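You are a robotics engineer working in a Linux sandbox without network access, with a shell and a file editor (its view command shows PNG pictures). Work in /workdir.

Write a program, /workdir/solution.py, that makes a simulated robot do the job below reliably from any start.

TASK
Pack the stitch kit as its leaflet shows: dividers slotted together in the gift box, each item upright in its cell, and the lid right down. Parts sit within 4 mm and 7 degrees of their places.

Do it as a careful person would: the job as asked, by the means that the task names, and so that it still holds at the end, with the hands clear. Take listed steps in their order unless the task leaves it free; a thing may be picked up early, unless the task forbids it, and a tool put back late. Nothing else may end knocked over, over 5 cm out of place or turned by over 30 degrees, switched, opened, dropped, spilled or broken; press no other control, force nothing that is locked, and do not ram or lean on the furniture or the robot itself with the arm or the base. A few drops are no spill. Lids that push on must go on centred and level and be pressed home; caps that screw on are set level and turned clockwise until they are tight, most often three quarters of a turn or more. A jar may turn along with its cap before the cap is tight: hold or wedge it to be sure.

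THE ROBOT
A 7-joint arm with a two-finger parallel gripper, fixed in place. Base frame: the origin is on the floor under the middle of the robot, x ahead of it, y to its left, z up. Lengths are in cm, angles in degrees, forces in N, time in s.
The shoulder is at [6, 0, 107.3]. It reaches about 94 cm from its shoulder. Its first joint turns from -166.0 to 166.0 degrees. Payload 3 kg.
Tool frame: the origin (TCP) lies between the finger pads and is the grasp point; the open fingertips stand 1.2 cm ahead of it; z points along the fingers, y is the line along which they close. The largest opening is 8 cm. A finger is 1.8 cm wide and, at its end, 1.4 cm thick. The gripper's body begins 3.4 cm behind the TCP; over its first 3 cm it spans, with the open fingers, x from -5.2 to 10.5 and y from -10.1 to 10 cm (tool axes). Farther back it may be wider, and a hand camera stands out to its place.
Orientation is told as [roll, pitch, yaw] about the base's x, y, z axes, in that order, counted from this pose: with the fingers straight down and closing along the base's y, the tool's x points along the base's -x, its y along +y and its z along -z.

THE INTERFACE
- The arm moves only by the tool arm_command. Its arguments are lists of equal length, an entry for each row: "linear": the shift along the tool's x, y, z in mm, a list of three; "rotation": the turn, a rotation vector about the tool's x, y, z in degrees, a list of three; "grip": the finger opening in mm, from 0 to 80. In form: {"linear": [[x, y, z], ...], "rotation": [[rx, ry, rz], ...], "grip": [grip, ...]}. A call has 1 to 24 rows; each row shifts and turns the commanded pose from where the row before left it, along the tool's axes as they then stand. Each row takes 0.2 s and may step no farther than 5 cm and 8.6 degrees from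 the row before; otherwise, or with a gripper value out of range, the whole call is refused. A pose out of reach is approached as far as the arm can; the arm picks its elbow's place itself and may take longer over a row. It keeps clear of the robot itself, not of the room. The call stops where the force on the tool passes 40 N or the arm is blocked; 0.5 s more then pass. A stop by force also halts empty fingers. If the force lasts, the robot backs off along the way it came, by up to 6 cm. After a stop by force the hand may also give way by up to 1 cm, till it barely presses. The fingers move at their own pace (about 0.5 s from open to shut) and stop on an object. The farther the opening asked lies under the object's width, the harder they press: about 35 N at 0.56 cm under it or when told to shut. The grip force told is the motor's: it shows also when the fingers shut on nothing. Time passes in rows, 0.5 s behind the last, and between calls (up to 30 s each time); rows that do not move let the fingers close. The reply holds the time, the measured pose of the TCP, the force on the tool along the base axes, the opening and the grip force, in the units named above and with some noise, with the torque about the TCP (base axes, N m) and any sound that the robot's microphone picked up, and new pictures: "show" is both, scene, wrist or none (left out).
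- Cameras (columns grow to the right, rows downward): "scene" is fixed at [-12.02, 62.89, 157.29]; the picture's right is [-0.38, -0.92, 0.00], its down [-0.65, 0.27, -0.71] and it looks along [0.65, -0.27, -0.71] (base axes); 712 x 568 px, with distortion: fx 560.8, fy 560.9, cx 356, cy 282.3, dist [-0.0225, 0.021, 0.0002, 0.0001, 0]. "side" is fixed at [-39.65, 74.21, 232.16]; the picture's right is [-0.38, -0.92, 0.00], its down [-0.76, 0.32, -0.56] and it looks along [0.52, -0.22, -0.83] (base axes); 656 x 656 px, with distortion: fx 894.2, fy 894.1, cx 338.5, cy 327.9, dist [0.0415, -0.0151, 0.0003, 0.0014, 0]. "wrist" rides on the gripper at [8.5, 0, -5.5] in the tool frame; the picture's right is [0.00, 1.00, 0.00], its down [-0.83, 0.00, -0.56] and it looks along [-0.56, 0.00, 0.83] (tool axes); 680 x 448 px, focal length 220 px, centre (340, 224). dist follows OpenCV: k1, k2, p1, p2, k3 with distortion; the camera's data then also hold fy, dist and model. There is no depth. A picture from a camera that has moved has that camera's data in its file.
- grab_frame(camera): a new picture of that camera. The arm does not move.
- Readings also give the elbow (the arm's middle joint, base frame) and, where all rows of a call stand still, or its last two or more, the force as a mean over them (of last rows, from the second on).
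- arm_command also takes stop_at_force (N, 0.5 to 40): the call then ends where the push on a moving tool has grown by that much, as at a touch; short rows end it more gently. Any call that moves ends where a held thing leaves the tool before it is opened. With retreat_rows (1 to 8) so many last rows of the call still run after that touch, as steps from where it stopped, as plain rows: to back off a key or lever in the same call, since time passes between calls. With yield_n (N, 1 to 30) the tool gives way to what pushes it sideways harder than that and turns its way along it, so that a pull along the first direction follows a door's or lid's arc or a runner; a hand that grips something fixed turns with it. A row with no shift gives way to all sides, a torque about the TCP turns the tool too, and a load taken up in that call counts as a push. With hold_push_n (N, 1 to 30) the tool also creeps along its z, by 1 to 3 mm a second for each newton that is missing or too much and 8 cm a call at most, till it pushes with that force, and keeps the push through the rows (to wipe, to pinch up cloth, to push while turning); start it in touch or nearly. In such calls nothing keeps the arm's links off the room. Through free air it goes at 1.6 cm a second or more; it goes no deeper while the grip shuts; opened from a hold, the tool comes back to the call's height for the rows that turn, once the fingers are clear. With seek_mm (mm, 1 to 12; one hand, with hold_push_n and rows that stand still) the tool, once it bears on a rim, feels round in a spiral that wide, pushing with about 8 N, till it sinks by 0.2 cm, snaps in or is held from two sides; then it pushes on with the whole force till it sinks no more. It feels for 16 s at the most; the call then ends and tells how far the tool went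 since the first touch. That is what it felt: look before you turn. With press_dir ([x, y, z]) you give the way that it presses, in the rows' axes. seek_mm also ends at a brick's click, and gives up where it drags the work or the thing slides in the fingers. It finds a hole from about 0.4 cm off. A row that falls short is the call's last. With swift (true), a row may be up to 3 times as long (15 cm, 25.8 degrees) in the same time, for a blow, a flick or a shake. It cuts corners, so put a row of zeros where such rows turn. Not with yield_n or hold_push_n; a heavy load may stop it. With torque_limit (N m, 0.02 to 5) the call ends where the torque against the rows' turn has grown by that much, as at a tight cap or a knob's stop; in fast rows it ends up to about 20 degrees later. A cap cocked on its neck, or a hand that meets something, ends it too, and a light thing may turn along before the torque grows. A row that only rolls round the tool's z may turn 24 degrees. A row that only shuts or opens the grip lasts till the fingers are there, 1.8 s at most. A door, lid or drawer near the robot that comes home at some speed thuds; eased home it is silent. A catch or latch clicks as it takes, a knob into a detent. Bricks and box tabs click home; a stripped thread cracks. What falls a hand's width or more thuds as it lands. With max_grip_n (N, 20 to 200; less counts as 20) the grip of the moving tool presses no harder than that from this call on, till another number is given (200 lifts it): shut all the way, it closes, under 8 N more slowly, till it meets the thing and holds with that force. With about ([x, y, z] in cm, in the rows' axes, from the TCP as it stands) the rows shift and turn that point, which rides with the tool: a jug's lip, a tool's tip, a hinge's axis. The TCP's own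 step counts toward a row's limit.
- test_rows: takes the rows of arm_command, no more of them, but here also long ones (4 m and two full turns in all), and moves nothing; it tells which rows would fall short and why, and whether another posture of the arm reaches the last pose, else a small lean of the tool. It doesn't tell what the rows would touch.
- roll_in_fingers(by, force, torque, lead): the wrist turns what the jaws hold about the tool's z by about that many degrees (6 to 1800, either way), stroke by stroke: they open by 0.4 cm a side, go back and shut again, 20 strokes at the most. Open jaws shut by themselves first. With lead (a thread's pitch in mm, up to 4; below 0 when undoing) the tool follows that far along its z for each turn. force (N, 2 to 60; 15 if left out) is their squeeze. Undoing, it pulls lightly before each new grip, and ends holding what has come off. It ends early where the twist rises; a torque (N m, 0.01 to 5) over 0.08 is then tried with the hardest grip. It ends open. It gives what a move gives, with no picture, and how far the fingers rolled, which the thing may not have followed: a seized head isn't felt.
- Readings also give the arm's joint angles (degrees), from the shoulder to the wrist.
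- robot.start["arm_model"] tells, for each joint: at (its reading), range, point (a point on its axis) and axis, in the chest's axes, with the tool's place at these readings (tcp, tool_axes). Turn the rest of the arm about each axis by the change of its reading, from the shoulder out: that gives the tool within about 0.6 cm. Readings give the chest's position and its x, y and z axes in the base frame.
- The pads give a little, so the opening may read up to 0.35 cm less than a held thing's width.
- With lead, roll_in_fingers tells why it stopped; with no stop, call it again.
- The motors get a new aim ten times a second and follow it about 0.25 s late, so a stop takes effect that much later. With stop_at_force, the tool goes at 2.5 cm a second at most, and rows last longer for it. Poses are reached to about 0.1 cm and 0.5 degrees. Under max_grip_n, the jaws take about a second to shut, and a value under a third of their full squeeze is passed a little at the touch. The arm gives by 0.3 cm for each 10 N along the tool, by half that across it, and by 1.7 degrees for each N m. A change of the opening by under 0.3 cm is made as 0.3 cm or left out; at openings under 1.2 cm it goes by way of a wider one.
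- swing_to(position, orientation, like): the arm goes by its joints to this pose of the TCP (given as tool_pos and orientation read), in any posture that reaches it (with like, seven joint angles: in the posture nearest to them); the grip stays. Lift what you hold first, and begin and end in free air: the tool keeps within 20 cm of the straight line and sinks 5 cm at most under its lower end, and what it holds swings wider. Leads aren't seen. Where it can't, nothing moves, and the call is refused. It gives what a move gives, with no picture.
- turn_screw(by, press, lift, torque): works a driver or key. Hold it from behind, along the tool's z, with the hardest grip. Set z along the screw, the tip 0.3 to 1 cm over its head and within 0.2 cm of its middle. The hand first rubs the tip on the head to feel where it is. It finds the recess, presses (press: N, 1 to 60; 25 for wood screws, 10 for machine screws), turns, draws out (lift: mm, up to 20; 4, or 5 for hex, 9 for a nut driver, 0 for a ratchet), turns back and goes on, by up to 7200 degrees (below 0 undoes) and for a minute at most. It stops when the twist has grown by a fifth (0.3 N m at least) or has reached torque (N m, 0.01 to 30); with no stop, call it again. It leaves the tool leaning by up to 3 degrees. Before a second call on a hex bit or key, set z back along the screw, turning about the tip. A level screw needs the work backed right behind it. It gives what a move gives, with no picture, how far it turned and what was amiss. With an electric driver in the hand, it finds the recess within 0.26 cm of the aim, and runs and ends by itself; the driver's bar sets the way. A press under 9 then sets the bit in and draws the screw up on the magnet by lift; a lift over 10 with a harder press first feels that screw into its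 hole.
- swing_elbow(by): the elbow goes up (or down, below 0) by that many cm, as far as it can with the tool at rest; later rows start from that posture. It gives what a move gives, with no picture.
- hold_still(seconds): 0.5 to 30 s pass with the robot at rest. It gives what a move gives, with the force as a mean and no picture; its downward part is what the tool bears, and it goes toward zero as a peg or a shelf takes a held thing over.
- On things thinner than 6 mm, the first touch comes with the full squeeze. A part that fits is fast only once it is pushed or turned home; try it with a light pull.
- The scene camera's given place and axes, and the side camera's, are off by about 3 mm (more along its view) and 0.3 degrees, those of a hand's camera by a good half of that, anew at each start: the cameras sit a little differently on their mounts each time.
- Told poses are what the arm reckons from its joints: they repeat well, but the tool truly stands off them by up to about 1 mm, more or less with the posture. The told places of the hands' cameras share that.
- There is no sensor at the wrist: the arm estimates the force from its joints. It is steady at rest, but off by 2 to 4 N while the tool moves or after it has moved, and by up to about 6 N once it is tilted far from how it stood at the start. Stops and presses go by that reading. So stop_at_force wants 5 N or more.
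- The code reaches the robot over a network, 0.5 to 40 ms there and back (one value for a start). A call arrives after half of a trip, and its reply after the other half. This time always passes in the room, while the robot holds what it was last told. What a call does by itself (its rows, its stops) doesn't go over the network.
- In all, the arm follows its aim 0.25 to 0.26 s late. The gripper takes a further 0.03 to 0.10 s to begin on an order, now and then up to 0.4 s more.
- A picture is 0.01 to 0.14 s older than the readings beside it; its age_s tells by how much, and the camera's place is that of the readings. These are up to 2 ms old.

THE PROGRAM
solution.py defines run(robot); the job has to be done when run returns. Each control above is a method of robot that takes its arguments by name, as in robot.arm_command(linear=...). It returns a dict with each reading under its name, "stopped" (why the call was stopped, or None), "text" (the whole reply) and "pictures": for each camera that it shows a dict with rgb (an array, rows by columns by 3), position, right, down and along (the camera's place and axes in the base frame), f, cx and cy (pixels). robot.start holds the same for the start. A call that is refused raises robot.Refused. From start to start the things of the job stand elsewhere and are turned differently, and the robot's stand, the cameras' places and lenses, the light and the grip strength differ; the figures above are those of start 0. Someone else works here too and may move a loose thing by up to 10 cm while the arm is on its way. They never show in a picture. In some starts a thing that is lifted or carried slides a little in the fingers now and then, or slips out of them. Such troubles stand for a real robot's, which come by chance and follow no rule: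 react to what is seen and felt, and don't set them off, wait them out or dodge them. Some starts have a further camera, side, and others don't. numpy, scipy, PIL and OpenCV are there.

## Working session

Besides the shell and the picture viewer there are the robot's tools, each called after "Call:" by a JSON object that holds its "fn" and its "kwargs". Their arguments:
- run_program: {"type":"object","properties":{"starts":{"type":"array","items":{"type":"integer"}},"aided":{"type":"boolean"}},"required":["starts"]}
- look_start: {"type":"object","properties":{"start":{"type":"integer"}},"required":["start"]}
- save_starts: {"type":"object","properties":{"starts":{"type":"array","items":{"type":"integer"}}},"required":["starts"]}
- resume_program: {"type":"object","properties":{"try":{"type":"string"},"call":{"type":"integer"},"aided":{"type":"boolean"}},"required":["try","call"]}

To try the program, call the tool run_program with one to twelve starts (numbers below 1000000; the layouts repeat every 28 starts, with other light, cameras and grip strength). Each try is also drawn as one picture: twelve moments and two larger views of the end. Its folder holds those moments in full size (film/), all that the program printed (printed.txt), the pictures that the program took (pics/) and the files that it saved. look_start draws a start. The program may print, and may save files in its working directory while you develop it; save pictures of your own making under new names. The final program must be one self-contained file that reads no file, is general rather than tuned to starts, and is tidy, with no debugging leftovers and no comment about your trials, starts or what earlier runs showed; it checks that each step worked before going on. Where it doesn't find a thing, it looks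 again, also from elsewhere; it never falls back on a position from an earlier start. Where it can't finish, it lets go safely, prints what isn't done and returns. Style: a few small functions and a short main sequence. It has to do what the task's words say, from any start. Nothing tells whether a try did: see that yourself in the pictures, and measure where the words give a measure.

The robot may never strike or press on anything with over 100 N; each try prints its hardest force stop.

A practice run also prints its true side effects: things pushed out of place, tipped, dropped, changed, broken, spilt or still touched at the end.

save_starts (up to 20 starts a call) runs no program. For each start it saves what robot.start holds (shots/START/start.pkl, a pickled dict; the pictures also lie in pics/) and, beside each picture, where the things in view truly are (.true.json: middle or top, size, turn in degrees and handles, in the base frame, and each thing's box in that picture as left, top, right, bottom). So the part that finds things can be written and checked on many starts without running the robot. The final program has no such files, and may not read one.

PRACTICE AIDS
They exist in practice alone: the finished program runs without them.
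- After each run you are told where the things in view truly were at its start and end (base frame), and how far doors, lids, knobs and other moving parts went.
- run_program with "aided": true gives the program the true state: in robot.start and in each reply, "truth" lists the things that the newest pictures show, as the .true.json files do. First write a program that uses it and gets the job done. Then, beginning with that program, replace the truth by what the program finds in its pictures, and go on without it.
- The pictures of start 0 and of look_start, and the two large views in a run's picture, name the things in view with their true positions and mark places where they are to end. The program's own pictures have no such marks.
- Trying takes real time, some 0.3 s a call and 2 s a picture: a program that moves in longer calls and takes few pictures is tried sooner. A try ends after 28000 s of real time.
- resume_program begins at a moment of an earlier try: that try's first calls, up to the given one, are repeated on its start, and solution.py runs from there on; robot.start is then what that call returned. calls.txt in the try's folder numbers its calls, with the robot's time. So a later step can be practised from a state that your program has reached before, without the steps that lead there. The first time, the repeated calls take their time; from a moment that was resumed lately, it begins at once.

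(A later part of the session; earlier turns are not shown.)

```bash
cd /workdir && cat src/30_view.py src/40_bench.py
```

```text
# ---------------------------------------------------------------- pictures: colours and edges

# hue, its tolerance, least and most saturation, least and most brightness
COLOURS = {"red": (0, 5, 0.65, 1, 0.15, 1), "orange": (26, 12, 0.48, 1, 0.35, 1), "brown": (32, 8, 0.5, 1, 0.15, 1),
           "wood": (26, 12, 0.16, 0.45, 0.4, 1), "brass": (44, 14, 0.4, 1, 0.12, 1),
           "yellow": (50, 12, 0.45, 1, 0.3, 1), "green": (116, 16, 0.27, 1, 0.12, 1),
           "teal": (168, 32, 0.14, 0.55, 0.12, 1), "blue": (223, 10, 0.45, 1, 0.12, 1),
           "purple": (278, 20, 0.33, 1, 0.12, 1), "pink": (338, 13, 0.3, 0.72, 0.25, 1),
           "black": (0, 180, 0, 1, 0, 0.25), "white": (0, 180, 0, 0.15, 0.75, 1), "cream": (0, 180, 0, 0.6, 0.2, 1),
           "pale": (0, 180, 0, 0.2, 0.35, 1), "steel": (0, 180, 0, 0.35, 0, 1), "ribbon": (332, 22, 0.2, 0.8, 0.25, 1)}


class View:
    """One picture with the place of its camera. free tells for each pixel how far the sight is unobstructed."""

    def __init__(self, picture, camera=None, gains=None):
        self.rgb = np.asarray(picture["rgb"], np.float32)
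        self.camera = told_camera(picture) if camera is None else camera
        self.eye = spot(self.camera)
        self.focal = np.array([picture["f"], picture.get("fy", picture["f"])])
        self.centre = np.array([picture["cx"], picture["cy"]]) - 0.5
        self.radial = picture.get("dist", (0, 0))[:2]
        self.free = np.zeros(self.rgb.shape[:2], np.float32)
        self.free[2:-2, 2:-2] = 300
        self.balance(grey_gains(self.palest()) if gains is None else gains)

    def project(self, points):
        ahead = local(self.camera, points)
        flat = ahead[..., :2] / np.maximum(ahead[..., 2:], 0.01)
        if any(self.radial):
            square = np.minimum((flat ** 2).sum(-1, keepdims=True), 1)
            flat = flat * (1 + square * (self.radial[0] + square * self.radial[1]))
        return flat * self.focal + self.centre

    def shows(self, points):
        """The pixels of some points, and whether the points are in plain sight."""
        pixels = self.project(points)
        return pixels, sample(self.free, pixels) > norm(points - self.eye, axis=-1) + 0.1

    def covered(self, points, margin):
        """The rows and columns of the pixels that a convex thing covers."""
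        mask, points = np.zeros(self.free.shape, np.uint8), points[local(self.camera, points)[:, 2] > 0.1]
        if len(points):
            hull = cv2.convexHull(np.clip(self.project(points), -5000, 5000).round().astype(np.int32))
            cv2.polylines(cv2.fillConvexPoly(mask, hull, 1), [hull], True, 1, 2 * margin)
        return np.nonzero(mask)

    def without(self, parts):
        """The same picture, with what lies on or behind some parts left out."""
        view = copy.copy(self)
        view.free = self.free.copy()
        for part in parts:
            for (offset, half), hull in zip(part.solids, part.hulls()):
                rows, columns = self.covered(apply(part.pose, hull), 1)
                camera, half = inv(part.pose @ offset) @ self.camera, np.array([half[0], *half][-3:])
                rays = np.insert((np.column_stack([columns, rows]) - self.centre) / self.focal, 2, 1, axis=1)
                rays = unit(rays @ camera[:3, :3].T) + 1e-9
                entry = ((-half * np.sign(rays) - spot(camera)) / rays).max(1)
                farthest = norm(apply(part.pose, hull) - self.eye, axis=1).max()
                view.free[rows, columns] = np.minimum(view.free[rows, columns], np.minimum(entry, farthest))
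        return view

    def balance(self, gains):
        balanced = np.minimum(cv2.GaussianBlur(self.rgb, (3, 3), 0.6) * np.float32(gains) / 255, 1)
        self.hsv, self.maps = cv2.split(cv2.cvtColor(balanced, cv2.COLOR_RGB2HSV)), {}

    def palest(self):
        """The colours of the palest pixels that are not overexposed."""
        colours = self.rgb[self.rgb.max(2) < 250]
        return colours[colours.min(1) >= np.percentile(colours.min(1), 90)]

    def colours_at(self, points):
        pixels, seen = self.shows(points)
        return sample(self.rgb, pixels)[seen]

    def colour(self, name):
        """For each pixel, how well it has a colour, from 0 to 1."""
        if name.startswith("not "):
            return 1 - self.colour(name[4:])
        if name == "edge" and name not in self.maps:
            slopes = [cv2.Sobel(self.hsv[2] ** 0.5, -1, *order) for order in ((1, 0), (0, 1))]
            self.maps[name] = cv2.GaussianBlur(np.clip(6 * np.hypot(*slopes) - 0.4, 0, 1), (3, 3), 0)
        if name not in self.maps:
            (hue, saturation, value), (middle, tolerance, *limits) = self.hsv, COLOURS[name]
            misses = [(np.abs((hue - middle + 180) % 360 - 180) - tolerance) / 80,
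                      limits[0] - saturation, saturation - limits[1], limits[2] - value, value - limits[3]]
            self.maps[name] = np.clip(1 - 10 * np.max(misses, axis=0), 0, 1)
        return self.maps[name]


def grey_gains(colours):
    """The gains for red, green and blue that make most of these colours grey."""
    typical = np.median(colours, axis=0)
    return np.clip(typical.max() / typical, 1, 1.5)


def told_camera(picture):
    camera = shift(*picture["position"])
    axes = np.transpose([picture["right"], picture["down"], picture["along"]])
    camera[:3, :3] = Rotation.from_matrix(axes).as_matrix()
    return camera


def sample(image, pixels):
    """Bilinear values of an image at pixel places; zero outside it."""
    flat = np.clip(pixels, -9, 9999).reshape(-1, 1, 2).astype(np.float32)
    parts = [cv2.remap(image, flat[i:i + 30000], None, cv2.INTER_LINEAR) for i in range(0, len(flat), 30000)]
    return np.concatenate(parts or [[]]).reshape(pixels.shape[:-1] + image.shape[2:])


def coloured(views, colour, points):
    """Those of the points at or beside which a colour shows in most of the pictures that see them."""
    votes = 0
    for view in views:
        pixels, seen = view.shows(points)
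        votes = votes + seen * (sample(cv2.dilate(view.colour(colour), np.ones((7, 7))), pixels) - 0.45)
    return points[votes > 0]


def likeness(views, part, poses):
    """How well the pictures' colours bear out each of the poses, from 0 to 1."""
    if len(poses) > 2000:
        return np.concatenate([likeness(views, part, some) for some in np.array_split(poses, 2)])
    shares = []
    for colour, skin in part.skin:
        points, normals = apply(poses, skin[:, 0]), skin[:, 1] @ np.swapaxes(poses[:, :3, :3], 1, 2)
        weight, match = 0.2, 0.14
        for view in views:
            pixels, seen = view.shows(points)
            facing = np.maximum((unit(view.eye - points) * normals).sum(-1) - 0.1, 0) + (norm(skin[:, 1], axis=1) == 0)
            doubt = 0.15 * facing.sum(1) / len(views)
            weight = weight + (facing * seen).sum(1) + doubt
            match = match + (facing * seen * sample(view.colour(colour), pixels)).sum(1) + 0.25 * doubt
        shares.append(match / weight)
    return np.prod([np.ones(len(poses)), *shares], axis=0) ** (1 / max(len(shares), 1))


def climb(views, part, poses, slack):
    """For each of the poses, that of the best likeness nearby; slack is as for fit."""
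    random = np.random.default_rng(0)
    for scale in (1, 0.7, 0.5, 0.3, 0.2):
        steps = np.vstack([np.zeros(6), random.normal(size=(40, 6)) * slack * scale])
        moves = np.tile(np.eye(4), (len(steps), 1, 1))
        moves[:, :3, 3], moves[:, :3, :3] = steps[:, :3], Rotation.from_rotvec(steps[:, 3:], degrees=True).as_matrix()
        scores = likeness(views, part, (poses[:, None] @ moves).reshape(-1, 4, 4)).reshape(len(poses), len(moves))
        poses = poses @ moves[scores.argmax(1)]
    return poses


def likeliest(views, part, poses, count):
    """The few poses that have the best likeness and are not all alike."""
    scores, chosen = likeness(views, part, poses), []
    while len(chosen) < count and scores.max(initial=0) > 0.3:
        chosen.append(scores.argmax())
        difference = np.abs(poses - poses[chosen[-1]])
        scores[(spot(difference).max(1) < 1) & (difference[:, :3, 2].max(1) < 0.6)] = 0
    return poses[chosen]


def match_edges(view, pose, edges, radius):
    """For each edge sample: the offset to the picture's edge, its weight, and whether it is in view.

    The last result holds the offset's derivatives by a shift and a turn in the part's own axes.
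    """
    def at(points):
        return view.project(apply(pose, points))

    points, directions, tints, outward = edges.swapaxes(0, 1)
    pixels, seen = view.shows(apply(pose, points))
    along = unit(at(points + 0.01 * directions) - pixels)
    across = along[:, ::-1] * [-1, 1]
    steps = np.arange(-radius - 1, radius + 1.01, 0.25)
    ray = pixels[:, None] + steps[:, None] * across[:, None]
    profile = sum(sample(view.rgb, ray + k * along[:, None]) for k in (-1, 0, 1)) / 3
    rise, steps = profile[:, 8:] - profile[:, :-8], steps[4:-4]
    side, tinted = np.sign(((at(points + 0.01 * outward) - pixels) * across).sum(1))[:, None], tints.any(1)
    strength = np.where(tinted[:, None], np.maximum(-side * (rise * tints[:, None]).sum(2), 0), norm(rise, axis=2))
    inner = strength[:, 1:-1]
    peaks = np.where((inner >= strength[:, :-2]) & (inner >= strength[:, 2:]), inner, 0)
    best = np.argmax(np.sqrt(peaks) * np.exp(-0.5 * (steps[1:-1] / radius) ** 2), axis=1)
    peak = peaks[np.arange(len(best)), best]
    crest = np.maximum(strength - 0.7 * peak[:, None], 0) * (np.abs(steps - steps[best + 1, None]) < 1.6)
    offset = crest @ steps / (crest.sum(1) + 1e-9)
    slope = np.transpose([((at(points + 0.001 * axis) - pixels) * across).sum(1) / 0.001 for axis in np.eye(3)])
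    weight = np.minimum(peak / np.where(tinted, 16, 28), 1) ** 2 * seen
    return offset, weight, seen, np.hstack([slope, np.radians(np.cross(points, slope))])


def fit(views, part, pose, slack, radii=(6, 4, 3, 2, 2)):
    """Refine a pose till the part's edges lie on the pictures'.

    slack tells how far it may plausibly shift and turn along its own axes.
    Returns a score, which is the share of the edges that were found times the likeness, and the pose.
    """
    stiffness, moved = 1 / (np.square(slack) + 1e-6), np.zeros(6)
    edges = [part.edges(local(pose, view.eye)) for view in views]
    for radius in radii:
        found = [match_edges(view, pose, some, radius) for view, some in zip(views, edges)]
        offset, weight, seen, slope = (np.concatenate(column) for column in zip(*found))
        step = np.zeros(6)
        for scale in (1.0, 0.5, 0.3, 0.3):
            trust = slope.T * weight / (1 + ((offset - slope @ step) / (scale * radius)) ** 2)
            step = np.linalg.solve(trust @ slope + np.diag(stiffness), trust @ offset - stiffness * moved)
        moved += step
        pose = pose @ shift(*step[:3]) @ turn(step[3:])
    agreement = weight * np.exp(-0.5 * (offset - slope @ step) ** 2)
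    share = agreement.sum() / max(seen.sum(), 0.5 * len(seen) / len(views))
    return share * likeness(views, part, pose[None])[0], pose


def best(results, edge=1.0):
    """The best of some pairs of score and pose; the others must beat the first by a factor."""
    first, *others = results
    other = max(others, key=lambda result: result[0], default=first)
    return other if other[0] > edge * first[0] else first


def refit(views, part, pose, slack):
    """The fit from the pose, or a clearly better one from beside it."""
    nudges = [0.3 * side * axis for axis, free in zip(np.eye(3), slack) if free > 0.3 for side in (-1, 1)]
    return best((fit(views, part, pose @ shift(*nudge), slack) for nudge in [0 * X, *nudges]), 1.06)


def search(views, part, poses, slack):
    """The best score and pose that can be reached from some rough poses."""
    climbed = climb(views, part, likeliest(views, part, poses, 10), slack)
    score, pose = best([(0.0, None), *(fit(views, part, pose, slack) for pose in likeliest(views, part, climbed, 3))])
    return refit(views, part, pose, slack) if score > 0.15 else (score, pose)


# ---------------------------------------------------------------- where the things are

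SHOULDER = np.array([6.0, 0.0, 107.3])
FOUND, SURE = 0.27, 0.5    # the scores from which a thing counts as seen, and as surely seen
# how far a pose may be off, along and about a part's own axes
ON_GROUND = np.array([0.5, 0.5, 0.02, 0, 0, 2.5])
UPRIGHT = np.array([0.4, 0.4, 0.02, 0, 0, 0])
LYING = np.array([0.05, 0.4, 0.4, 12, 0, 0])
FLAT = np.array([0.4, 0.03, 0.4, 0, 4, 0])
ASKEW = np.array([0.4, 0.4, 0.4, 8, 8, 4])


class Unfinished(Exception):
    """A step of the job cannot be done."""


class Bench:
    """The things on the table, as last seen."""

    def __init__(self):
        self.box, self.lid, self.mat, self.leaflet = Box(), Lid(), Mat(), Leaflet()
        self.dividers, self.items = kit_dividers(), kit_items()
        self.parts = [self.lid, *self.dividers, *self.items]
        self.stands, self.packed = [], []

    def things(self, *but):
        things = [self.mat, self.leaflet, self.box, *self.stands, *self.parts]
        return [thing for thing in things if thing.pose is not None and thing not in but]

    def clearance(self, points, *but):
        """The distance of each point from the nearest thing."""
        return np.min([thing.distance(points) for thing in self.things(*but)], axis=0)

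    def seat(self, part):
        return self.box.pose @ part.seat

    def update(self, part, pose):
        """Take a part to be at a pose, or at one that is alike and nearer to how it was.

        A spool first seen lying has toppled off the mat, top first. What is packed goes along with the box.
        """
        before = part.pose
        if before is None:
            before = min((side for side, _ in self.mat.sides()), key=lambda side: local(side, spot(pose))[1]) @ turn(X, 90)
        poses, axis = pose @ part.alike, 2 if isinstance(part, Item) else 0
        part.pose = poses[np.argmax(poses[:, :3, axis] @ before[:3, axis] + 2 * poses[:, 2, 2])]
        if isinstance(part, Item):
            yaw = heading(part.pose[:3, 2] + 1e-4 * self.box.pose[:3, 1])
            part.pose = shift(*spot(pose)) @ turn(Z, yaw) @ turn(Y, tilt_of(part.pose))
        for inside in self.packed if part is self.box else ():
            inside.pose = part.pose @ inv(before) @ inside.pose

    def in_box(self, points, margin=0):
        return (np.abs(local(self.box.pose, points)[..., :2]) - margin < Box.outer).all(-1)

    def ground(self, points):
        """The points, brought down to the table, the mat or the floor of the box."""
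        height = self.mat.pose[2, 3] - Mat.thickness * (self.mat.inset(points) < 0)
        return np.column_stack([points[:, :2], np.where(self.in_box(points), self.box.pose[2, 3] - Box.depth, height)])

    def grid(self, spacing, margin=0):
        """Points on the ground over the mat and a margin round it."""
        return self.ground(apply(self.mat.pose, corners(*(span(-h - margin, h + margin, spacing) for h in self.mat.half), [0])))

    def spot_box(self, views, around, reach, heights):
        """Search round a point for the box, before the height of the table is known."""
        across = span(-reach, reach, 2.5)
        points = around + corners(across, across, heights)
        points = points[(norm(points - SHOULDER, axis=1) < 95) & (points[:, 0] > -20)]
        score, pose = search(views, self.box, placed(points, yaws(15)), (1, 1, 1, 0, 0, 5))
        if score > FOUND:
            self.box.pose = pose if pose[:3, 1] @ (spot(pose) - SHOULDER) > 0 else pose @ turn(Z, 180)
        return score > FOUND

    def spot_furniture(self, views):
        """Find the mat under the box, and the leaflet behind it."""
        slants = np.array([turn(Z, yaw) for yaw in range(-30, 31, 5)])
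        poses = self.box.pose @ placed(corners(span(-12, 12, 1.5), span(-12, 12, 1.5), [-Box.height]), slants[2:-2])
        score, self.mat.pose = search(views, self.mat, poses, (0.6, 0.6, 0, 0, 0, 1.2))
        note("mat", score)
        if score < 0.15:
            raise Unfinished("the mat cannot be seen")
        poses = self.mat.pose @ placed(corners(span(-30, 30, 1.5), span(17, 38, 1), [-Mat.thickness]), slants)
        poses = poses[[likeness(views, self.leaflet, poses).argmax()]]
        self.leaflet.pose = climb(views, self.leaflet, poses, (1, 0.7, 0, 0, 0, 3))[0]

    def rough_poses(self, views, part):
        """The ways in which a part may rest, the commonest first: poses at which its colour shows, and their slack."""
        square, level = turn(Z, heading(self.mat.pose[:3, 0])), self.mat.pose[2, 3]

        def showing(colour, points, height, turns):
            return placed(coloured(views, colour, points + height * Z), square @ turns)

        if part is self.box:
            points = self.grid(1.5, -2) * (1, 1, 0) + (level + Box.height) * Z
            yield placed(points[norm(points - spot(part.pose), axis=1) < 16], square @ yaws(12)), 1.6 * ON_GROUND
        elif part is self.lid:
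            for height, slack in ((0, ON_GROUND), (2, ASKEW), (4, ASKEW)):
                yield showing("ribbon", self.grid(1, 4) * (1, 1, 0), level + Lid.height + height, yaws(10)), slack
        elif isinstance(part, Divider):
            flat = yaws(15, 360) @ turn(X, 90)
            yield showing("brown", self.grid(0.5), 1.5, yaws(15)), ON_GROUND
            yield showing("brown", self.grid(1, 6), 0.15, flat), FLAT
            yield showing("brown", self.grid(1, 6), 1, flat), ASKEW
            yield showing("brown", self.grid(1, 6) * (1, 1, 0), level + 4, flat), ASKEW
        else:
            band = dict(part.skin)[part.colour][:, 0, 2].mean()
            yield showing(part.colour, self.grid(0.5, 9), part.half_height + band, shift(z=-band)[None]), UPRIGHT
            lying = turn(Y, part.lying)
            yield showing(part.colour, self.grid(0.7, 9), part.resting(part.lying)[2, 3], yaws(30, 360) @ lying), LYING
            leaning = turn(Z, -90) @ part.resting(28)[None]
            yield np.vstack([side @ placed(corners(span(-half, half, 0.5), (-0.4, -0.9), [-Mat.thickness]), leaning)
                             for side, half in self.mat.sides()]), ASKEW
            in_box = self.grid(0.8)[self.in_box(self.grid(0.8))]
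            for height, tilt in ((2.8, 30), (4.4, 10), (4.4, 90)):
                yield showing(part.colour, in_box, height, yaws(45, 360) @ turn(Y, tilt)), ASKEW

    def find(self, views, part):
        """Search for a part in all the ways in which it may rest; returns the score and the pose."""
        found = (0.0, None)
        for poses, slack in self.rough_poses(views, part):
            score, pose = search(views, part, poses, slack)
            found = best([found, (score * (0.85 if slack is ASKEW else 1), pose)])
            if found[0] > 0.7:
                break
        return found

    def slack(self, part):
        """In which ways a part's pose can be off, as it rests."""
        sunk = apply(part.pose, part.hulls()[0])[:, 2].min() - self.ground(spot(part.pose)[None])[0, 2]
        if part is self.box or abs(sunk) < 0.25 and tilt_of(part.pose) < 0.5:
            return UPRIGHT if isinstance(part, Item) else ON_GROUND
        if abs(sunk) < 0.25 and abs(tilt_of(part.pose) - part.lying) < 0.5:
            return LYING if isinstance(part, Item) else FLAT
        return ASKEW

    def apart(self, views, part):
        """The pictures without the other things."""
        others = [] if part is self.box else self.things(part, self.mat)
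        return [view.without(others) for view in views]

    def follow(self, views, part):
        """Measure a part again, where it was or wherever it has gone; returns whether it was seen."""
        views = self.apart(views, part)
        score, pose = refit(views, part, part.pose, self.slack(part))
        note("follow", part.name, score, pv(inv(part.pose) @ pose))
        if score < SURE or part is self.box or tilt_of(pose) > 0.5:
            score, pose = best([(score, pose), self.find(views, part)], 1.15)
            note("   then", score, pv(inv(part.pose) @ pose))
        if score > FOUND:
            self.update(part, pose)
        return score > FOUND

    def survey(self, views, parts):
        """Search for those of some parts that are not where they were; one that is not seen has no pose."""
        for part in parts:
            if part.pose is not None:
                score, pose = refit(self.apart(views, part), part, part.pose, self.slack(part))
                part.pose = pose if score > SURE else None
        for least in (SURE, FOUND):
            for part in sorted(parts, key=lambda part: part.colour == "steel"):
                score, pose = self.find(self.apart(views, part), part) if part.pose is None else (0, None)
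                if score > least:
                    note("found", part.name, score, local(self.box.pose, spot(pose)), tilt_of(pose))
                    self.update(part, pose)
```

```bash
cd /workdir && cat src/50_arm.py src/60_moves.py
```

```text
# ---------------------------------------------------------------- the arm

DOWN = turn(Y, 180)
CAMERA_MOUNT = shift(8.5, 0, -5.5) @ turn(Y, -34.22) @ turn(Z, 90)
TIP = 1.2    # the fingertips stand this far ahead of the TCP
FINGER_HULLS = [corners((-0.9, 0.9), (0, 1.4), (-0.55, 1.0)),
                np.vstack([corners((-0.9, 0.9), (0.8, 1.4), [-0.55]), corners((-1.05, 1.05), (1.0, 2.65), [-2.3])]),
                corners((-1.05, 1.05), (0, 2.65), (-3.5, -2.3))]
PALM_HULL = corners((-2, 2), (-10.2, 10.2), (-5, -3.4))
FINGER = np.vstack([corners(span(-0.9, 0.9, 0.3), span(0, 1.4, 0.28), [TIP]),
                    *(corners(span(-x, x, 0.6), (y - 1.4, y), [z]) for x, y, z in (
                        (0.9, 1.4, 0.6), (0.9, 1.4, 0), (0.9, 1.4, -0.55), (0.95, 1.7, -1), (1, 2, -1.4),
                        (1, 2.3, -1.85), (1.05, 2.65, -2.3), (1.05, 2.65, -3)))])
# the rest of the hand as balls: x, y, z and radius
BALLS = np.vstack([np.insert(points, 3, radius, axis=1) for points, radius in (
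    (corners((-1.2, 1.2), span(-9.4, 9.4, 1.2), [-4.4]), 1.1), (corners([0], span(-7.5, 7.5, 2.5), [-7.5]), 3.2),
    (corners((-4.6, -3), span(-3, 3, 1.5), [-4.7]), 0.8), (corners((6, 8, 9.8), (-1.6, 0, 1.6), [-4.8]), 0.8),
    (corners([10], (-1, 1), [-6.5]), 1.5), (corners([0], [0], span(-27, -11, 4)), 5.8))])
WRIST_RADIUS = 7


def hand_points(opening):
    """The hand as balls in the tool frame: their middles and radii."""
    finger = FINGER + opening / 2 * Y
    return np.vstack([finger, finger * (1, -1, 1), BALLS[:, :3]]), np.concatenate([np.zeros(2 * len(finger)), BALLS[:, 3]])


def hand_pose(point, yaw, lean=(0, 0, 0)):
    """The tool pointing down with the camera looking along yaw, then leant by a rotation vector."""
    return shift(*point) @ turn(lean) @ turn(Z, yaw) @ DOWN


def yaw_and_lean(pose):
    """The inverse of hand_pose, with the yaw in the range over which the wrist turns."""
    lean = swing(-Z, pose[:3, 2])
    middle = heading(spot(pose) - SHOULDER) + 45
    yaw = heading((inv(lean) @ pose @ DOWN)[:3, 0])
    return (yaw - middle + 180) % 360 - 180 + middle, rotation_vector(lean)


def wrist_of(poses):
    """Where the wrist joint is: behind the tool, and beside its axis towards the shoulder."""
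    axis = poses[..., :3, 2]
    behind = spot(poses) - 20.7 * axis
    inward = SHOULDER - behind
    return behind + 8.8 * unit(inward - (inward * axis).sum(-1, keepdims=True) * axis)


def in_reach(poses):
    """Whether the arm need not stretch fully, nor turn its last joint to the end."""
    axis, across = poses[..., :3, 2], poses[..., :3, 0]
    looking = across[..., 2:] * axis / (axis[..., 2:] - 1.001) - across
    twist = (heading(looking.T) - heading((wrist_of(poses) - SHOULDER).T) - 45 + 180) % 360 - 180
    return (norm(wrist_of(poses) - SHOULDER, axis=-1) < 70.7) & (np.abs(twist) < 138) & (axis[..., 2] < -0.4)


def path_between(start, goal, step):
    """Poses from start to goal, near enough to each other for one row each."""
    a, b = (np.hstack([spot(pose), *yaw_and_lean(pose)]) for pose in (start, goal))
    count = int(max(norm((b - a)[:3]) / step, (abs(b[3] - a[3]) + norm((b - a)[4:])) / 8.2)) + 1
    return [hand_pose(p[:3], p[3], p[4:]) for p in np.linspace(a, b, count + 1)[1:]]


def backed(hand, distance):
    """The hand drawn back upward, along its pads."""
    return shift(*distance * unit(Z - hand[2, 1] * hand[:3, 1])) @ hand


class Arm:
    """Moves the tool to poses in the base frame and takes calibrated wrist pictures."""

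    def __init__(self, robot):
        self.robot, self.grip, self.mount, self.gains = robot, 8.0, CAMERA_MOUNT, None
        self.read(robot.start)
        self.aim = self.pose
        self.bias = spot(self.pose - told_camera(robot.start["pictures"]["wrist"]) @ inv(CAMERA_MOUNT))

    def read(self, reply):
        self.reply, self.width = reply, reply["gripper_width"]
        self.pose = shift(*reply["tool_pos"])
        self.pose[:3, :3] = Rotation.from_euler("xyz", reply["orientation"], degrees=True).as_matrix() @ DOWN[:3, :3]

    def move(self, *goals, grip=None, step=4.5, rest=0, show="none", **options):
        """Go through the goals; returns whether the last was reached without a stop."""
        self.grip = self.grip if grip is None else float(np.clip(grip, 0, 8))
        poses = [self.aim]
        for goal in goals:
            poses += path_between(poses[-1], goal, step)
        rows = [inv(a) @ b for a, b in zip(poses, poses[1:])] + [np.eye(4)] * rest
        for first in range(0, len(rows), 24):
            chunk = rows[first:first + 24]
            self.read(self.robot.arm_command(
                linear=[(10 * spot(row)).tolist() for row in chunk],
                rotation=[rotation_vector(row).tolist() for row in chunk], grip=[10 * self.grip] * len(chunk),
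                show=show if first + 24 >= len(rows) else "none", **options))
            if self.reply["stopped"] or any(key.startswith("out of reach") for key in self.reply):
                self.aim = self.pose
                return False
        self.aim = poses[-1]
        return True

        self.move(grip=opening, rest=3)

    def trim(self, goal, step=1.0, **options):
        """Go to a goal nearby, making up for what the tool stands off its aim."""
        self.aim = self.pose
        return self.move(goal, step=step, rest=2, **options)

    def touch(self, goal, force=8):
        """Go slowly towards a goal and stop at a touch; returns how far the tool is then above it."""
        self.trim(goal, 0.4, stop_at_force=force)
        return self.pose[2, 3] - goal[2, 3]

    def look(self, *goals, grip=None):
        """Go through the goals, come to rest and take a wrist picture."""
        self.move(*goals, grip=grip, rest=2, show="wrist")
        if "wrist" not in (self.reply.get("pictures") or {}):
            self.move(rest=1, show="wrist")
        picture = self.reply["pictures"]["wrist"]
        self.pose = shift(*self.bias) @ told_camera(picture) @ inv(CAMERA_MOUNT)
        view = View(picture, self.pose @ self.mount, self.gains)
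        fingers = [(hull + self.width / 2 * Y) * (1, side, 1) for hull in FINGER_HULLS for side in (-1, 1)]
        for hull in [PALM_HULL, *fingers]:
            view.free[view.covered(apply(self.pose, hull), 4)] = 0
        return view

    def calibrate(self):
        """Find how the camera sits on the hand from where the open pads show; returns whether they showed well."""
        self.move(grip=8, rest=3, show="wrist")
        view = View(self.reply["pictures"]["wrist"], CAMERA_MOUNT)
        score, seen_at = fit([view], Pads(self.width), np.eye(4), (0.3, 0.3, 0.3, 0.1, 0.1, 0.15), (12, 9, 6, 4, 3, 2, 2))
        note("calibrated", score, pv(seen_at))
        self.mount = inv(seen_at) @ CAMERA_MOUNT
        return score > 0.85


# ---------------------------------------------------------------- looking, carrying and taking hold

SURVEY = [(-36, -3, 20), (-30, -13, 10), (-15, -3, 20), (2, -3, 20), (13, -11, 10), (25, -3, 20)]    # over the mat: x, y, lean
PLAY = 0.8    # how much wider than a thing the fingers open
STRAIGHT = np.eye(4)
IN_FINGERS = np.array([0.3, 0.02, 0.3, 0.1, 4, 0.1])
STEADY = IN_FINGERS / 6


class Hold(NamedTuple):
    """A way to take a part: the hand's pose in its frame, its width there, and how the closing fingers turn it."""
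    grip: np.ndarray
    width: float
    askew: np.ndarray = STRAIGHT

    def hand(self, part):
        return part.pose @ self.askew @ self.grip


def grip_at(point, slant=0):
    """The hand in a part's frame: at a point, closing along y, its camera raised by a slant about y."""
    return shift(*point) @ turn(Y, slant) @ DOWN


class Worker:
    """The arm at the bench. load is the part in the fingers, and hold how it is held."""

    def __init__(self, robot):
        self.arm, self.bench = Arm(robot), Bench()
        self.load = self.hold = None

    def room(self, hands, opening, *but):
        """For each hand pose, its least distance from the things; far below zero if it is out of reach."""
        room, usable = np.full(len(hands), -99.0), in_reach(hands)
        points, radii = hand_points(opening)
        points = np.concatenate([apply(hands[usable], points), wrist_of(hands[usable])[:, None]], axis=1)
        room[usable] = (self.bench.clearance(points, self.load, *but) - [*radii, WRIST_RADIUS]).min(1)
        return room

    def first_free(self, hands, opening, margin, *but):
        """The index of the first of some hand poses that leaves a margin, or None."""
        for first in range(0, len(hands), 40):
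            free = self.room(hands[first:first + 40], opening, *but) > margin
            if free.any():
                return first + free.argmax()
        return None

    def raised(self, hand):
        """The hand pose, lifted till the hand and its load clear the box."""
        points, radii = hand_points(self.arm.grip)
        lowest = min(apply(hand, points)[:, 2] - radii)
        for hull in self.load.hulls() if self.load else ():
            lowest = min(lowest, *apply(hand @ inv(self.hold.grip), hull)[:, 2])
        return shift(z=max(0, self.bench.box.pose[2, 3] + 1.5 - lowest)) @ hand

    def route(self, goal):
        """Poses that lead to a goal: clear of the leaflet, and with an item round the box rather than over it."""
        def cost(route):
            hands = np.array([hand for a, b in zip(route, route[1:]) for hand in path_between(a, b, 2)])
            room = self.room(hands[::2], self.arm.grip)
            over_box = self.bench.in_box(spot(hands), 2).sum() * isinstance(self.load, Item)
            return len(hands) + 6 * over_box - 100 * room[room > -99].min(initial=1) + 5 * (room == -99).sum()

        start, end, box = self.raised(self.arm.aim), self.raised(goal), self.bench.box.pose
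        first, last = local(box, spot(start))[0], local(box, spot(end))[0]
        ways = [[], [(first, -18)], [(last, -18)], [(first, -18), (last, -18)]]
        if isinstance(self.load, Item):
            ways += [[*corner, (last, y)] for x in (-14, 14) for y in (-9, 9) for corner in ([], [(x, y)], [(x, -y), (x, y)])]
        routes = [[start, *(shift(*(box @ (x, y, 0, 1) - end[:, 3])[:2]) @ end for x, y in way), end] for way in ways]
        return min(routes, key=cost) + [goal]

    def look(self, hand):
        view = self.arm.look(*self.route(hand), grip=None if self.load else 8)
        return view.without([self.carried()] if self.holding() else [])

    def look_down(self, point, height, lean=0):
        """A picture from above a point, or from as near there as the hand can get."""
        ahead, inward = heading(self.bench.box.pose[:3, 1]), unit((SHOULDER - point) * (1, 1, 0))
        turns = np.array([turn(Z, ahead + yaw) @ turn(Y, lean - less) @ DOWN @ shift(*-spot(CAMERA_MOUNT))
                          for less in (0, 15) for yaw in (0, 45, -45, 90, -80, 135, 170)])
        hands = placed(point + height * Z + np.outer((2, 5, 8, 13, 20), inward), turns)
        index = self.first_free(hands, 8, 1)
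        if index is None:
            raise Unfinished("the camera cannot be brought over the bench")
        return self.look(hands[index])

    def survey_views(self, aside=(0, 0)):
        """Pictures of the whole bench."""
        bench = self.bench
        frame = bench.box.pose if bench.mat.pose is None else bench.mat.pose @ shift(z=Box.height)
        return [self.look_down(spot(frame @ shift(x, y) @ shift(*aside)), 23, lean) for x, y, lean in SURVEY]

    def look_for(self, part):
        """Survey the bench, from other places each time, till a part is found; take in what else has moved."""
        bench = self.bench
        for aside in ((4, -3), (-5, -6), (0, 4)):
            views = self.survey_views(aside)
            seen = bench.follow(views, bench.box)
            bench.survey(views, [other for other in bench.parts if other not in (*bench.packed, self.load)])
            if seen and part.pose is not None:
                return
        raise Unfinished(f"the {part.name} cannot be found")

    def measure(self, part, plan):
        """Look at a part from where it will be taken, till it is where it was thought to be."""
        for _ in range(6):
            if part.pose is None:
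                self.look_for(part)
            before = part.pose
            if not self.bench.follow([self.look(backed(plan(self, part).hand(part), 6))], part):
                part.pose = None
            elif norm(spot(part.pose - before)) < 0.8:
                return
        raise Unfinished(f"the {part.name} cannot be seen well")

    def take(self, part, plan):
        """Take hold of a part in the way that a plan gives, and lift it."""
        arm = self.arm
        for _ in range(5):
            self.measure(part, plan)
            hold = plan(self, part)
            hand, opening = hold.hand(part), hold.width + PLAY
            near = norm(spot(backed(hand, 6) - arm.aim)) < 1.5 and norm(rotation_vector(inv(hand) @ arm.aim)) < 12
            arm.move(*([] if near else self.route(backed(hand, 6))), backed(hand, 4.5), grip=opening, rest=2)
            short = arm.touch(hand, 10)
            note("take", part.name, short, pv(hold.grip @ DOWN), pv(hand))
            if short < 0.35 and self.close_on(part, hold):
                arm.move(shift(z=3.5) @ arm.aim, step=1.2)
                return
            arm.set_grip(opening)
            arm.move(backed(arm.aim, 5), step=2)
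        raise Unfinished(f"the {part.name} cannot be taken")

    def close_on(self, part, hold):
        """Shut the fingers; returns whether they hold the part."""
        self.arm.set_grip(0)
        miss, pose = inv(hold.hand(part)) @ self.arm.pose, part.pose
        miss = shift(miss[0, 3], 0, miss[2, 3]) @ turn(Y, rotation_vector(miss)[1])
        self.load, self.hold = part, Hold(hold.grip @ miss, hold.width)
        self.bench.packed = [other for other in self.bench.packed if other is not part]
        note("closed", self.arm.width)
        held, part.pose = self.holding(), pose
        return held

    def holding(self):
        """Whether the load is between the fingers; if it is not, it has to be looked for."""
        if self.load and not max(0.1, self.hold.width - 0.7) < self.arm.width < self.hold.width + 0.2:
            note("LOST", self.load.name)
            self.load.pose = self.load = None
        return self.load is not None

    def carried(self):
        self.load.pose = self.arm.pose @ inv(self.hold.grip)
        return self.load

    def look_with_load(self, *goals):
        """A picture at the last of some hand poses, without the load; None if the load has slipped out."""
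        part, view = self.load, self.arm.look(*goals)
        if not self.holding():
            return None
        if not isinstance(part, Divider):
            slack, edge = (ASKEW, 1) if part is self.bench.lid else (IN_FINGERS, 1.4)
            as_taken = fit([view], part, self.carried().pose, STEADY)
            slid = refit([view], part, climb([view], part, part.pose[None], slack)[0], slack)
            note("held", part.name, as_taken[0], slid[0], pv(inv(part.pose) @ slid[1]), "SLID" if slid[0] > edge * as_taken[0] else "")
            if slid[0] > edge * as_taken[0]:
                self.hold = self.hold._replace(grip=inv(slid[1]) @ self.arm.pose)
        return view.without([self.carried()])

    def box_unmoved(self, view, slack):
        """Measure the box in a picture; returns whether it is where it was thought to be."""
        box, before = self.bench.box, self.bench.box.pose
        seen = view is not None and self.bench.follow([view], box)
        return seen and norm(apply(box.pose - before, corners(*np.outer((10, 3, 0), (-1, 1)))), axis=1).max() < slack

    def bring(self, place):
        """Carry the load to the hand pose by the box that place gives; returns whether it is still held."""
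        for attempt in range(6):
            if attempt in (2, 4):
                self.look_for(self.bench.box)
            if self.box_unmoved(self.look_with_load(*self.route(place())), 0.7) or not self.load:
                return self.load is not None
        raise Unfinished("the box cannot be seen well")

    def let_go(self, extra):
        """Open the fingers by a little and draw them off; the part is taken to be where it was held."""
        self.carried()
        self.arm.set_grip(self.arm.width + extra)
        self.load = None
        self.arm.move(backed(self.arm.aim, 3), step=1)

    def put_down(self, poses, margin=0.3):
        """Set the load down at the first of some poses that leaves the hand room; returns whether it got there."""
        part, arm = self.load, self.arm
        index = self.first_free(poses @ self.hold.grip, self.hold.width + 1.5, margin)
        if index is None:
            raise Unfinished(f"there is no room to put the {part.name} down")
        if self.look_with_load(*self.route(shift(z=3) @ poses[index] @ self.hold.grip)) is None:
            return False
        hand = poses[index] @ self.hold.grip
        short = arm.touch(shift(z=-0.2) @ hand, 6)
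        note("put down", part.name, short, pv(poses[index]))
        self.let_go(1.2)
        return True
```

```bash
cd /workdir && cat src/70_job.py dev_tail.py mk.sh xp.sh edit.py
```

```text
# ---------------------------------------------------------------- the steps of the job

SLANTS = (0, -8, 8, -16, 16)
END_FOR_END = yaws(180, 360)


def look_round(worker):
    """Find the box in the room's cameras, then everything on the bench in the wrist camera."""
    arm, bench = worker.arm, worker.bench
    room_views = ([View(arm.robot.grab_frame(camera="scene")["pictures"]["scene"])] for _ in range(2))
    own_views = ([arm.look(turn(Z, yaw) @ hand_pose((50, 0, 118), 0))] for yaw in (45, 0, -45, 90))
    if not any(bench.spot_box(views, 80 * Z, 100, [0]) for views in itertools.chain(room_views, own_views)):
        raise Unfinished("the box cannot be found")
    for x in (0, -12, 12):
        arm.move(bench.box.pose @ hand_pose((x, -8, 17), 90, (-20, 0, 0)))
        if arm.calibrate():
            break
    views = worker.survey_views()
    if not bench.spot_box(views, spot(bench.box.pose), 12.5, (-3, 0, 3)):
        raise Unfinished("the box cannot be found")
    beside_box = apply(bench.box.pose, corners((-22, -19, -16, 16), span(-12, 10, 2), [-Box.height]))
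    arm.gains = grey_gains(np.concatenate([view.colours_at(beside_box) for view in views]))
    for view in views:
        view.balance(arm.gains)
    bench.spot_furniture(views)
    note("box", pv(bench.box.pose), "mat", pv(inv(bench.box.pose) @ bench.mat.pose), bench.mat.half, "leaflet", pv(inv(bench.box.pose) @ bench.leaflet.pose), arm.gains)
    bench.survey(views, bench.parts)
    bench.stands = [Stand(divider) for divider in bench.dividers if divider.pose is not None]


def inspect(worker, part, slack):
    """Look down at a part's seat and measure the part there; returns its pose in the seat's frame, or None."""
    bench = worker.bench
    view = worker.look_down(spot(bench.seat(part) @ shift(y=3 * isinstance(part, Divider))), 14)
    bench.follow([view], bench.box)
    views = bench.apart([view], part)
    score, pose = refit(views, part, bench.seat(part), slack)
    if score < SURE:
        score, pose = best([(score, pose), search(views, part, bench.seat(part)[None], slack)], 1.15)
    note("inspect", part.name, score, pv(inv(bench.seat(part)) @ pose))
    part.pose = pose if score > FOUND else None
    return inv(bench.seat(part)) @ pose if score > FOUND else None


def seats_within_reach(worker, part, grip):
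    """The seat of a divider or the lid, either way round, if the hand can bring it there."""
    seats = worker.bench.seat(part) @ END_FOR_END
    return seats[in_reach(seats @ turn(Z, 22) @ grip) & (worker.room(seats @ grip, 1.2, part) > 0)]


def hand_at_seat(worker, offset):
    """The hand pose that holds the divider or lid at an offset from its seat."""
    seats = seats_within_reach(worker, worker.load, worker.hold.grip)
    if not len(seats):
        raise Unfinished("the box is out of reach")
    return seats[0] @ offset @ worker.hold.grip


def divider_plan(worker, divider):
    """The long divider is held in the middle, a short one beside its slot."""
    for slant, offset in itertools.product(SLANTS, (0, 2.6, -2.6) if divider.half_length > 6 else (2.6, -2.6)):
        grips = END_FOR_END @ grip_at((offset, 0, 1.3), slant)
        rooms = worker.room(divider.pose @ grips, divider.thickness + PLAY, divider)
        if rooms.max() > 0.1 and len(seats_within_reach(worker, divider, grips[0])):
            return Hold(grips[rooms.argmax()], divider.thickness)
    raise Unfinished(f"the fingers cannot get at the {divider.name}")


def slot_in(worker):
    """Lower the held divider askew between the walls, square it, and push it down; returns whether it got there."""
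    def hand(height, yaw=0):
        return hand_at_seat(worker, shift(z=height) @ turn(Z, yaw))

    arm, entered = worker.arm, 2.5 if worker.load.half_length > 6 else 3.55
    if not worker.bring(lambda: hand(5.4, 22)) or arm.touch(hand(entered, 22)) > 0.25:
        return False
    if not worker.box_unmoved(worker.look_with_load(hand(entered)), 1):
        return False
    arm.trim(hand(entered - 0.2))
    short = arm.touch(hand(-0.2))
    if 0.45 < short < 1.7:
        short = arm.touch(hand(-0.2), 18)
    note("slot", short, pv(inv(hand(0)) @ arm.pose))
    return short < 0.6


def pack_divider(worker, divider):
    arm, bench = worker.arm, worker.bench
    for _ in range(5):
        worker.take(divider, divider_plan)
        taken_from = divider.pose
        if slot_in(worker):
            worker.let_go(1.0)
            error = inspect(worker, divider, (0.2, 0.2, 0.1, 1, 0.5, 1))
            if error is not None and norm(spot(error)) < 0.35 and tilt_of(error) < 5:
                bench.packed.append(divider)
                return
        elif worker.holding():
            arm.move(shift(z=3) @ arm.aim, step=1)
            worker.put_down(taken_from[None], -0.5)
    raise Unfinished(f"the {divider.name} does not go in")


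def release_pose(worker, item, grip):
    """The lowest hand pose over an item's seat at which the fingers can open.

    None unless the item is held by just its top, as the fingers cannot follow it into its cell.
    """
    if apply(grip, FINGER)[:, 2].min() < item.half_height - 1.25 or grip[2, 2] > -0.95:
        return None
    turns = np.array([turn(Z, yaw - heading(grip[:3, 1])) for yaw in (180, 90, 270, 0)])
    hands = worker.bench.seat(item) @ placed(np.outer(span(0.1, 3, 0.1), Z), turns) @ grip
    index = worker.first_free(hands, item.thickness + 0.8, 0.25, item)
    return None if index is None else hands[index]


def standing_tilt(item, grip):
    """How nearly upright an item that is held so can be set down before the hand meets the ground."""
    points, radii = hand_points(item.thickness + 1.5)
    away = turn(Z, heading(grip[:3, 2]) + 180)
    for tilt in (0, 6, 12, 18, 24):
        pose = item.resting(-tilt) @ inv(away)
        if min(apply(pose @ grip, points)[:, 2] - radii) > 0.35:
            return tilt, pose
    return None, None


def item_grips(worker, item):
    """Pairs of cost and grip: by the top, or else so that the item can be stood on the mat, or at least moved."""
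    tilt, small = tilt_of(item.pose), item.radius < 1
    for slant in SLANTS[:1 if small else None] if tilt < 4 else ():
        grip = grip_at((0, 0, item.half_height + TIP - (0.95 if small else 0.7)), slant)
        if release_pose(worker, item, grip) is not None:
            yield abs(slant) / 4, grip
    for slant, rise, back in itertools.product(range(-132, 133, 6), (0, 0.5, 1), (0, 0.5, 1)):
        grip = grip_at((0, 0, rise * (item.half_height - 0.4)), slant) @ shift(z=-back)
        if abs(abs(slant) - tilt) < 60:
            left = standing_tilt(item, grip)[0]
            yield 10 + (60 + abs(abs(slant) - 90) if left is None else left + abs(slant) / 6) + 3 * (rise + back), grip


def item_plan(worker, item):
    """The grip of least cost that leaves room for the fingers, turned about the item's axis as suits best."""
    spins = yaws(180 if tilt_of(item.pose) > 45 else 15, 360)
    chosen = (np.inf, None)
    for cost, grip in sorted(item_grips(worker, item), key=lambda option: option[0]):
        if cost < chosen[0]:
            hands = item.pose @ spins @ grip
            rooms = worker.room(hands, item.thickness + PLAY, item)
            index = np.argmax(np.minimum(rooms, 0.6) - 0.05 * hands[:, :2, 0] @ unit(spot(item.pose) - SHOULDER)[:2])
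            cost += 40 * max(0.25 - rooms[index], 0)
            if rooms[index] > 0 and cost < chosen[0]:
                chosen = cost, spins[index] @ grip
    if chosen[1] is None:
        raise Unfinished(f"the fingers cannot get at the {item.name}")
    note("plan", item.name, chosen[0])
    return Hold(chosen[1], item.thickness)


def park(worker):
    """Stand the held item on a free spot of the mat; if the grip does not allow that, lay it there."""
    bench, item = worker.bench, worker.load
    tilt, pose = standing_tilt(item, worker.hold.grip)
    if tilt is None:
        pose = item.resting(item.lying) @ turn(Z, 180 - heading(worker.hold.grip[:3, 2] * (-1, -1, 1)))
    points = bench.grid(2, -6)
    free = np.minimum(bench.clearance(points + 1.5 * Z, item, bench.mat), 8) * ~bench.in_box(points)
    points = points[np.argsort(np.abs(norm(points - SHOULDER, axis=1) - 66) / 10 - free)[:20:2]]
    hand_yaw = yaw_and_lean(pose @ worker.hold.grip)[0]
    ahead = heading(SHOULDER - points[0]) if tilt is None else heading(points[0] - SHOULDER) - hand_yaw
    turns = np.array([turn(Z, ahead + yaw) for yaw in (0, 30, -30, 60, -60, 90, -90, 130, 170)])
    if worker.put_down(placed(points, turns @ pose)):
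        rest = item.resting(item.lying if tilt is None else 0)
        bench.update(item, shift(*bench.ground(spot(item.pose)[None])[0]) @ turn(Z, heading(item.pose[:3, 2])) @ rest)


def drop_in(worker):
    """Lower the held item into its cell as far as the fingers go, and let it down; returns whether it did."""
    arm, item = worker.arm, worker.load

    def hand():
        pose = release_pose(worker, item, worker.hold.grip)
        return worker.raised(arm.aim) if pose is None else pose

    while release_pose(worker, item, worker.hold.grip) is not None and worker.bring(lambda: worker.raised(hand())):
        arm.trim(worker.raised(hand()))
        short = arm.touch(hand())
        note("drop", item.name, short, pv(inv(worker.bench.seat(item)) @ worker.carried().pose))
        if short < 0.4 and release_pose(worker, item, worker.hold.grip) is not None:
            worker.let_go(0.5)
            return True
        arm.move(worker.raised(arm.aim), step=1)
        break
    return False


def nudge(worker, item):
    """Slide an item to its seat with the shut fingertips on its top."""
    arm, bench = worker.arm, worker.bench
    way = spot(bench.seat(item) - item.pose) * (1, 1, 0)
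    start = shift(*spot(item.pose) - 0.5 * way + (item.half_height + TIP) * Z)
    hands = start @ turn(Z, heading(bench.box.pose[:3, 1])) @ yaws(90, 360) @ DOWN
    hand = hands[np.argmax(np.minimum(worker.room(hands, 0, item), 0.4))]
    arm.move(*worker.route(shift(z=3) @ hand), grip=0, rest=2)
    if arm.touch(shift(z=-0.3) @ hand, 6) < 0.6:
        arm.move(rest=3, hold_push_n=7)
        arm.trim(shift(*way + 0.1 * unit(way)) @ arm.pose, 0.15, hold_push_n=7)
        note("nudged", way, arm.reply["ft_force"], arm.reply["tool_pos"])
    arm.trim(shift(z=4) @ arm.pose)


def seated(worker, item):
    """Whether an item is seen to stand in its cell; one that is off its seat is slid there."""
    for slack in (0.28, 0.28, 0.32, 1.8):
        error = inspect(worker, item, UPRIGHT)
        if error is None or norm(spot(error)) > 1.8:
            return False
        if norm(spot(error)) < slack:
            return True
        nudge(worker, item)
    return False


def pack_item(worker, item):
    for _ in range(7):
        worker.take(item, item_plan)
        if drop_in(worker):
            if seated(worker, item):
                worker.bench.packed.append(item)
                return
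        elif worker.holding():
            park(worker)
    raise Unfinished(f"the {item.name} does not go in")


def lid_plan(worker, lid):
    """Take the lid by its knot, leaning the hand as little as the reach allows."""
    leans = itertools.product(range(-16, 17, 8), range(-28, 29, 4))
    for slant, roll in sorted(leans, key=lambda lean: abs(lean[0]) + abs(lean[1])):
        grips, askew = END_FOR_END @ grip_at((0, 0, 1.45), slant), shift(z=1.45) @ turn(X, roll) @ shift(z=-1.45)
        rooms = worker.room(lid.pose @ askew @ grips, lid.thickness + PLAY, lid)
        if rooms.max() > 0.5 and len(seats_within_reach(worker, lid, grips[0])):
            note("lid plan", slant, roll)
            return Hold(grips[rooms.argmax()], lid.thickness, askew)
    raise Unfinished("the lid is out of reach")


def put_lid_on(worker):
    arm, bench, lid = worker.arm, worker.bench, worker.bench.lid
    for x, y in ((0, 0), (0, 0), (0, 0.15), (0, -0.15), (0.15, 0), (-0.15, 0), (0, 0)):
        if not worker.holding():
            worker.take(lid, lid_plan)
        if not worker.bring(lambda: shift(*-15 * bench.box.pose[:3, 1]) @ hand_at_seat(worker, shift(z=3.5))):
            continue
        arm.move(hand_at_seat(worker, shift(x, y, 3)), rest=2)
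        arm.trim(hand_at_seat(worker, shift(x, y, 2.2)))
        short = arm.touch(hand_at_seat(worker, shift(x, y, -0.3)), 10)
        note("lid", short, pv(inv(hand_at_seat(worker, STRAIGHT)) @ arm.pose))
        if short > 1.1:
            arm.move(shift(z=2.5) @ arm.aim, step=1)
            continue
        arm.touch(hand_at_seat(worker, shift(x, y, -1.0)), 22)
        worker.let_go(1.2)
        view = worker.look_down(spot(bench.box.pose @ shift(y=-8)), 16)
        score, lid.pose = refit([view], lid, bench.seat(lid), (0.3, 0.3, 0.3, 1, 1, 1))
        note("lid on", score, pv(inv(bench.seat(lid)) @ lid.pose))
        if score > FOUND and norm(spot(lid.pose - bench.seat(lid))) < 0.4 and tilt_of(lid.pose) < 1.5:
            return
    raise Unfinished("the lid does not go down")


def run(robot):
    worker = Worker(robot)
    try:
        look_round(worker)
        for divider in worker.bench.dividers:
            pack_divider(worker, divider)
        for item in worker.bench.items:
            pack_item(worker, item)
        put_lid_on(worker)
        print("The kit is packed.")
    except Unfinished as trouble:
        print(f"Not done: {trouble}.")
    worker.arm.move(shift(z=8) @ worker.arm.aim, grip=8)


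import pickle as _pk, builtins as _bi
_notes=[]
def note(*a):
    _notes.append(f"[{len(_L.log)-1}] "+" ".join(np.array2string(x,precision=2,suppress_small=True) if isinstance(x,np.ndarray) else f"{x:.2f}" if isinstance(x,(float,np.floating)) else str(x) for x in a))
class _Log:
    def __init__(s,robot):
        s._r=robot; s.start=robot.start; s.Refused=robot.Refused; s.log=[]; s._add('start',{},robot.start)
    def _add(s,n,k,r):
        d={a:b for a,b in r.items() if a!='pictures'}
        d['pictures']={c:{a:b for a,b in p.items() if a!='rgb'} for c,p in (r.get('pictures') or {}).items()}
        s.log.append((n,k,d))
        if r.get('stopped'): _notes.append(f"[{len(s.log)-1}] STOP {r['stopped']} F={r.get('ft_force')} z={r.get('tool_pos')}")
        for a,b in r.items():
            if a.startswith('out of reach') or 'sound' in a or 'heard' in a: _notes.append(f"[{len(s.log)-1}] {a}: {b}")
    def __getattr__(s,n):
        def f(**k):
            r=getattr(s._r,n)(**k); s._add(n,k,r); return r
        return f
def pv(T): return np.r_[T[:3,3],rotation_vector(T)]
_run=run
def run(robot):
    global _L
    _L=_Log(robot)
    try: _run(_L)
    finally:
        _pk.dump(_L.log,open('log.pkl','wb')); open('notes.txt','w').write("\n".join(_notes)+"\n")
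#!/bin/bash
cd /workdir; cat src/*.py > final.py; if [ "$1" = final ]; then sed -e '/^ *note(.*)$/d' final.py > solution.py; else cat final.py dev_tail.py > solution.py; fi
#!/bin/bash
# xp.sh file : solution.py = sources + experiment (which defines run) + logging
cd /workdir; cat src/*.py > final.py; cat final.py $1 dev_tail.py > solution.py
def sub(f,a,b,n=1):
    f='/workdir/src/'+[x for x in __import__('os').listdir('/workdir/src') if x.startswith(f)][0]
    s=open(f).read(); assert a in s,(f,a); open(f,'w').write(s.replace(a,b,n))
def between(f,a,b,new):
    f='/workdir/src/'+[x for x in __import__('os').listdir('/workdir/src') if x.startswith(f)][0]
    s=open(f).read(); i=s.index(a); j=s.index(b,i) if b else len(s); open(f,'w').write(s[:i]+new+s[j:])
```

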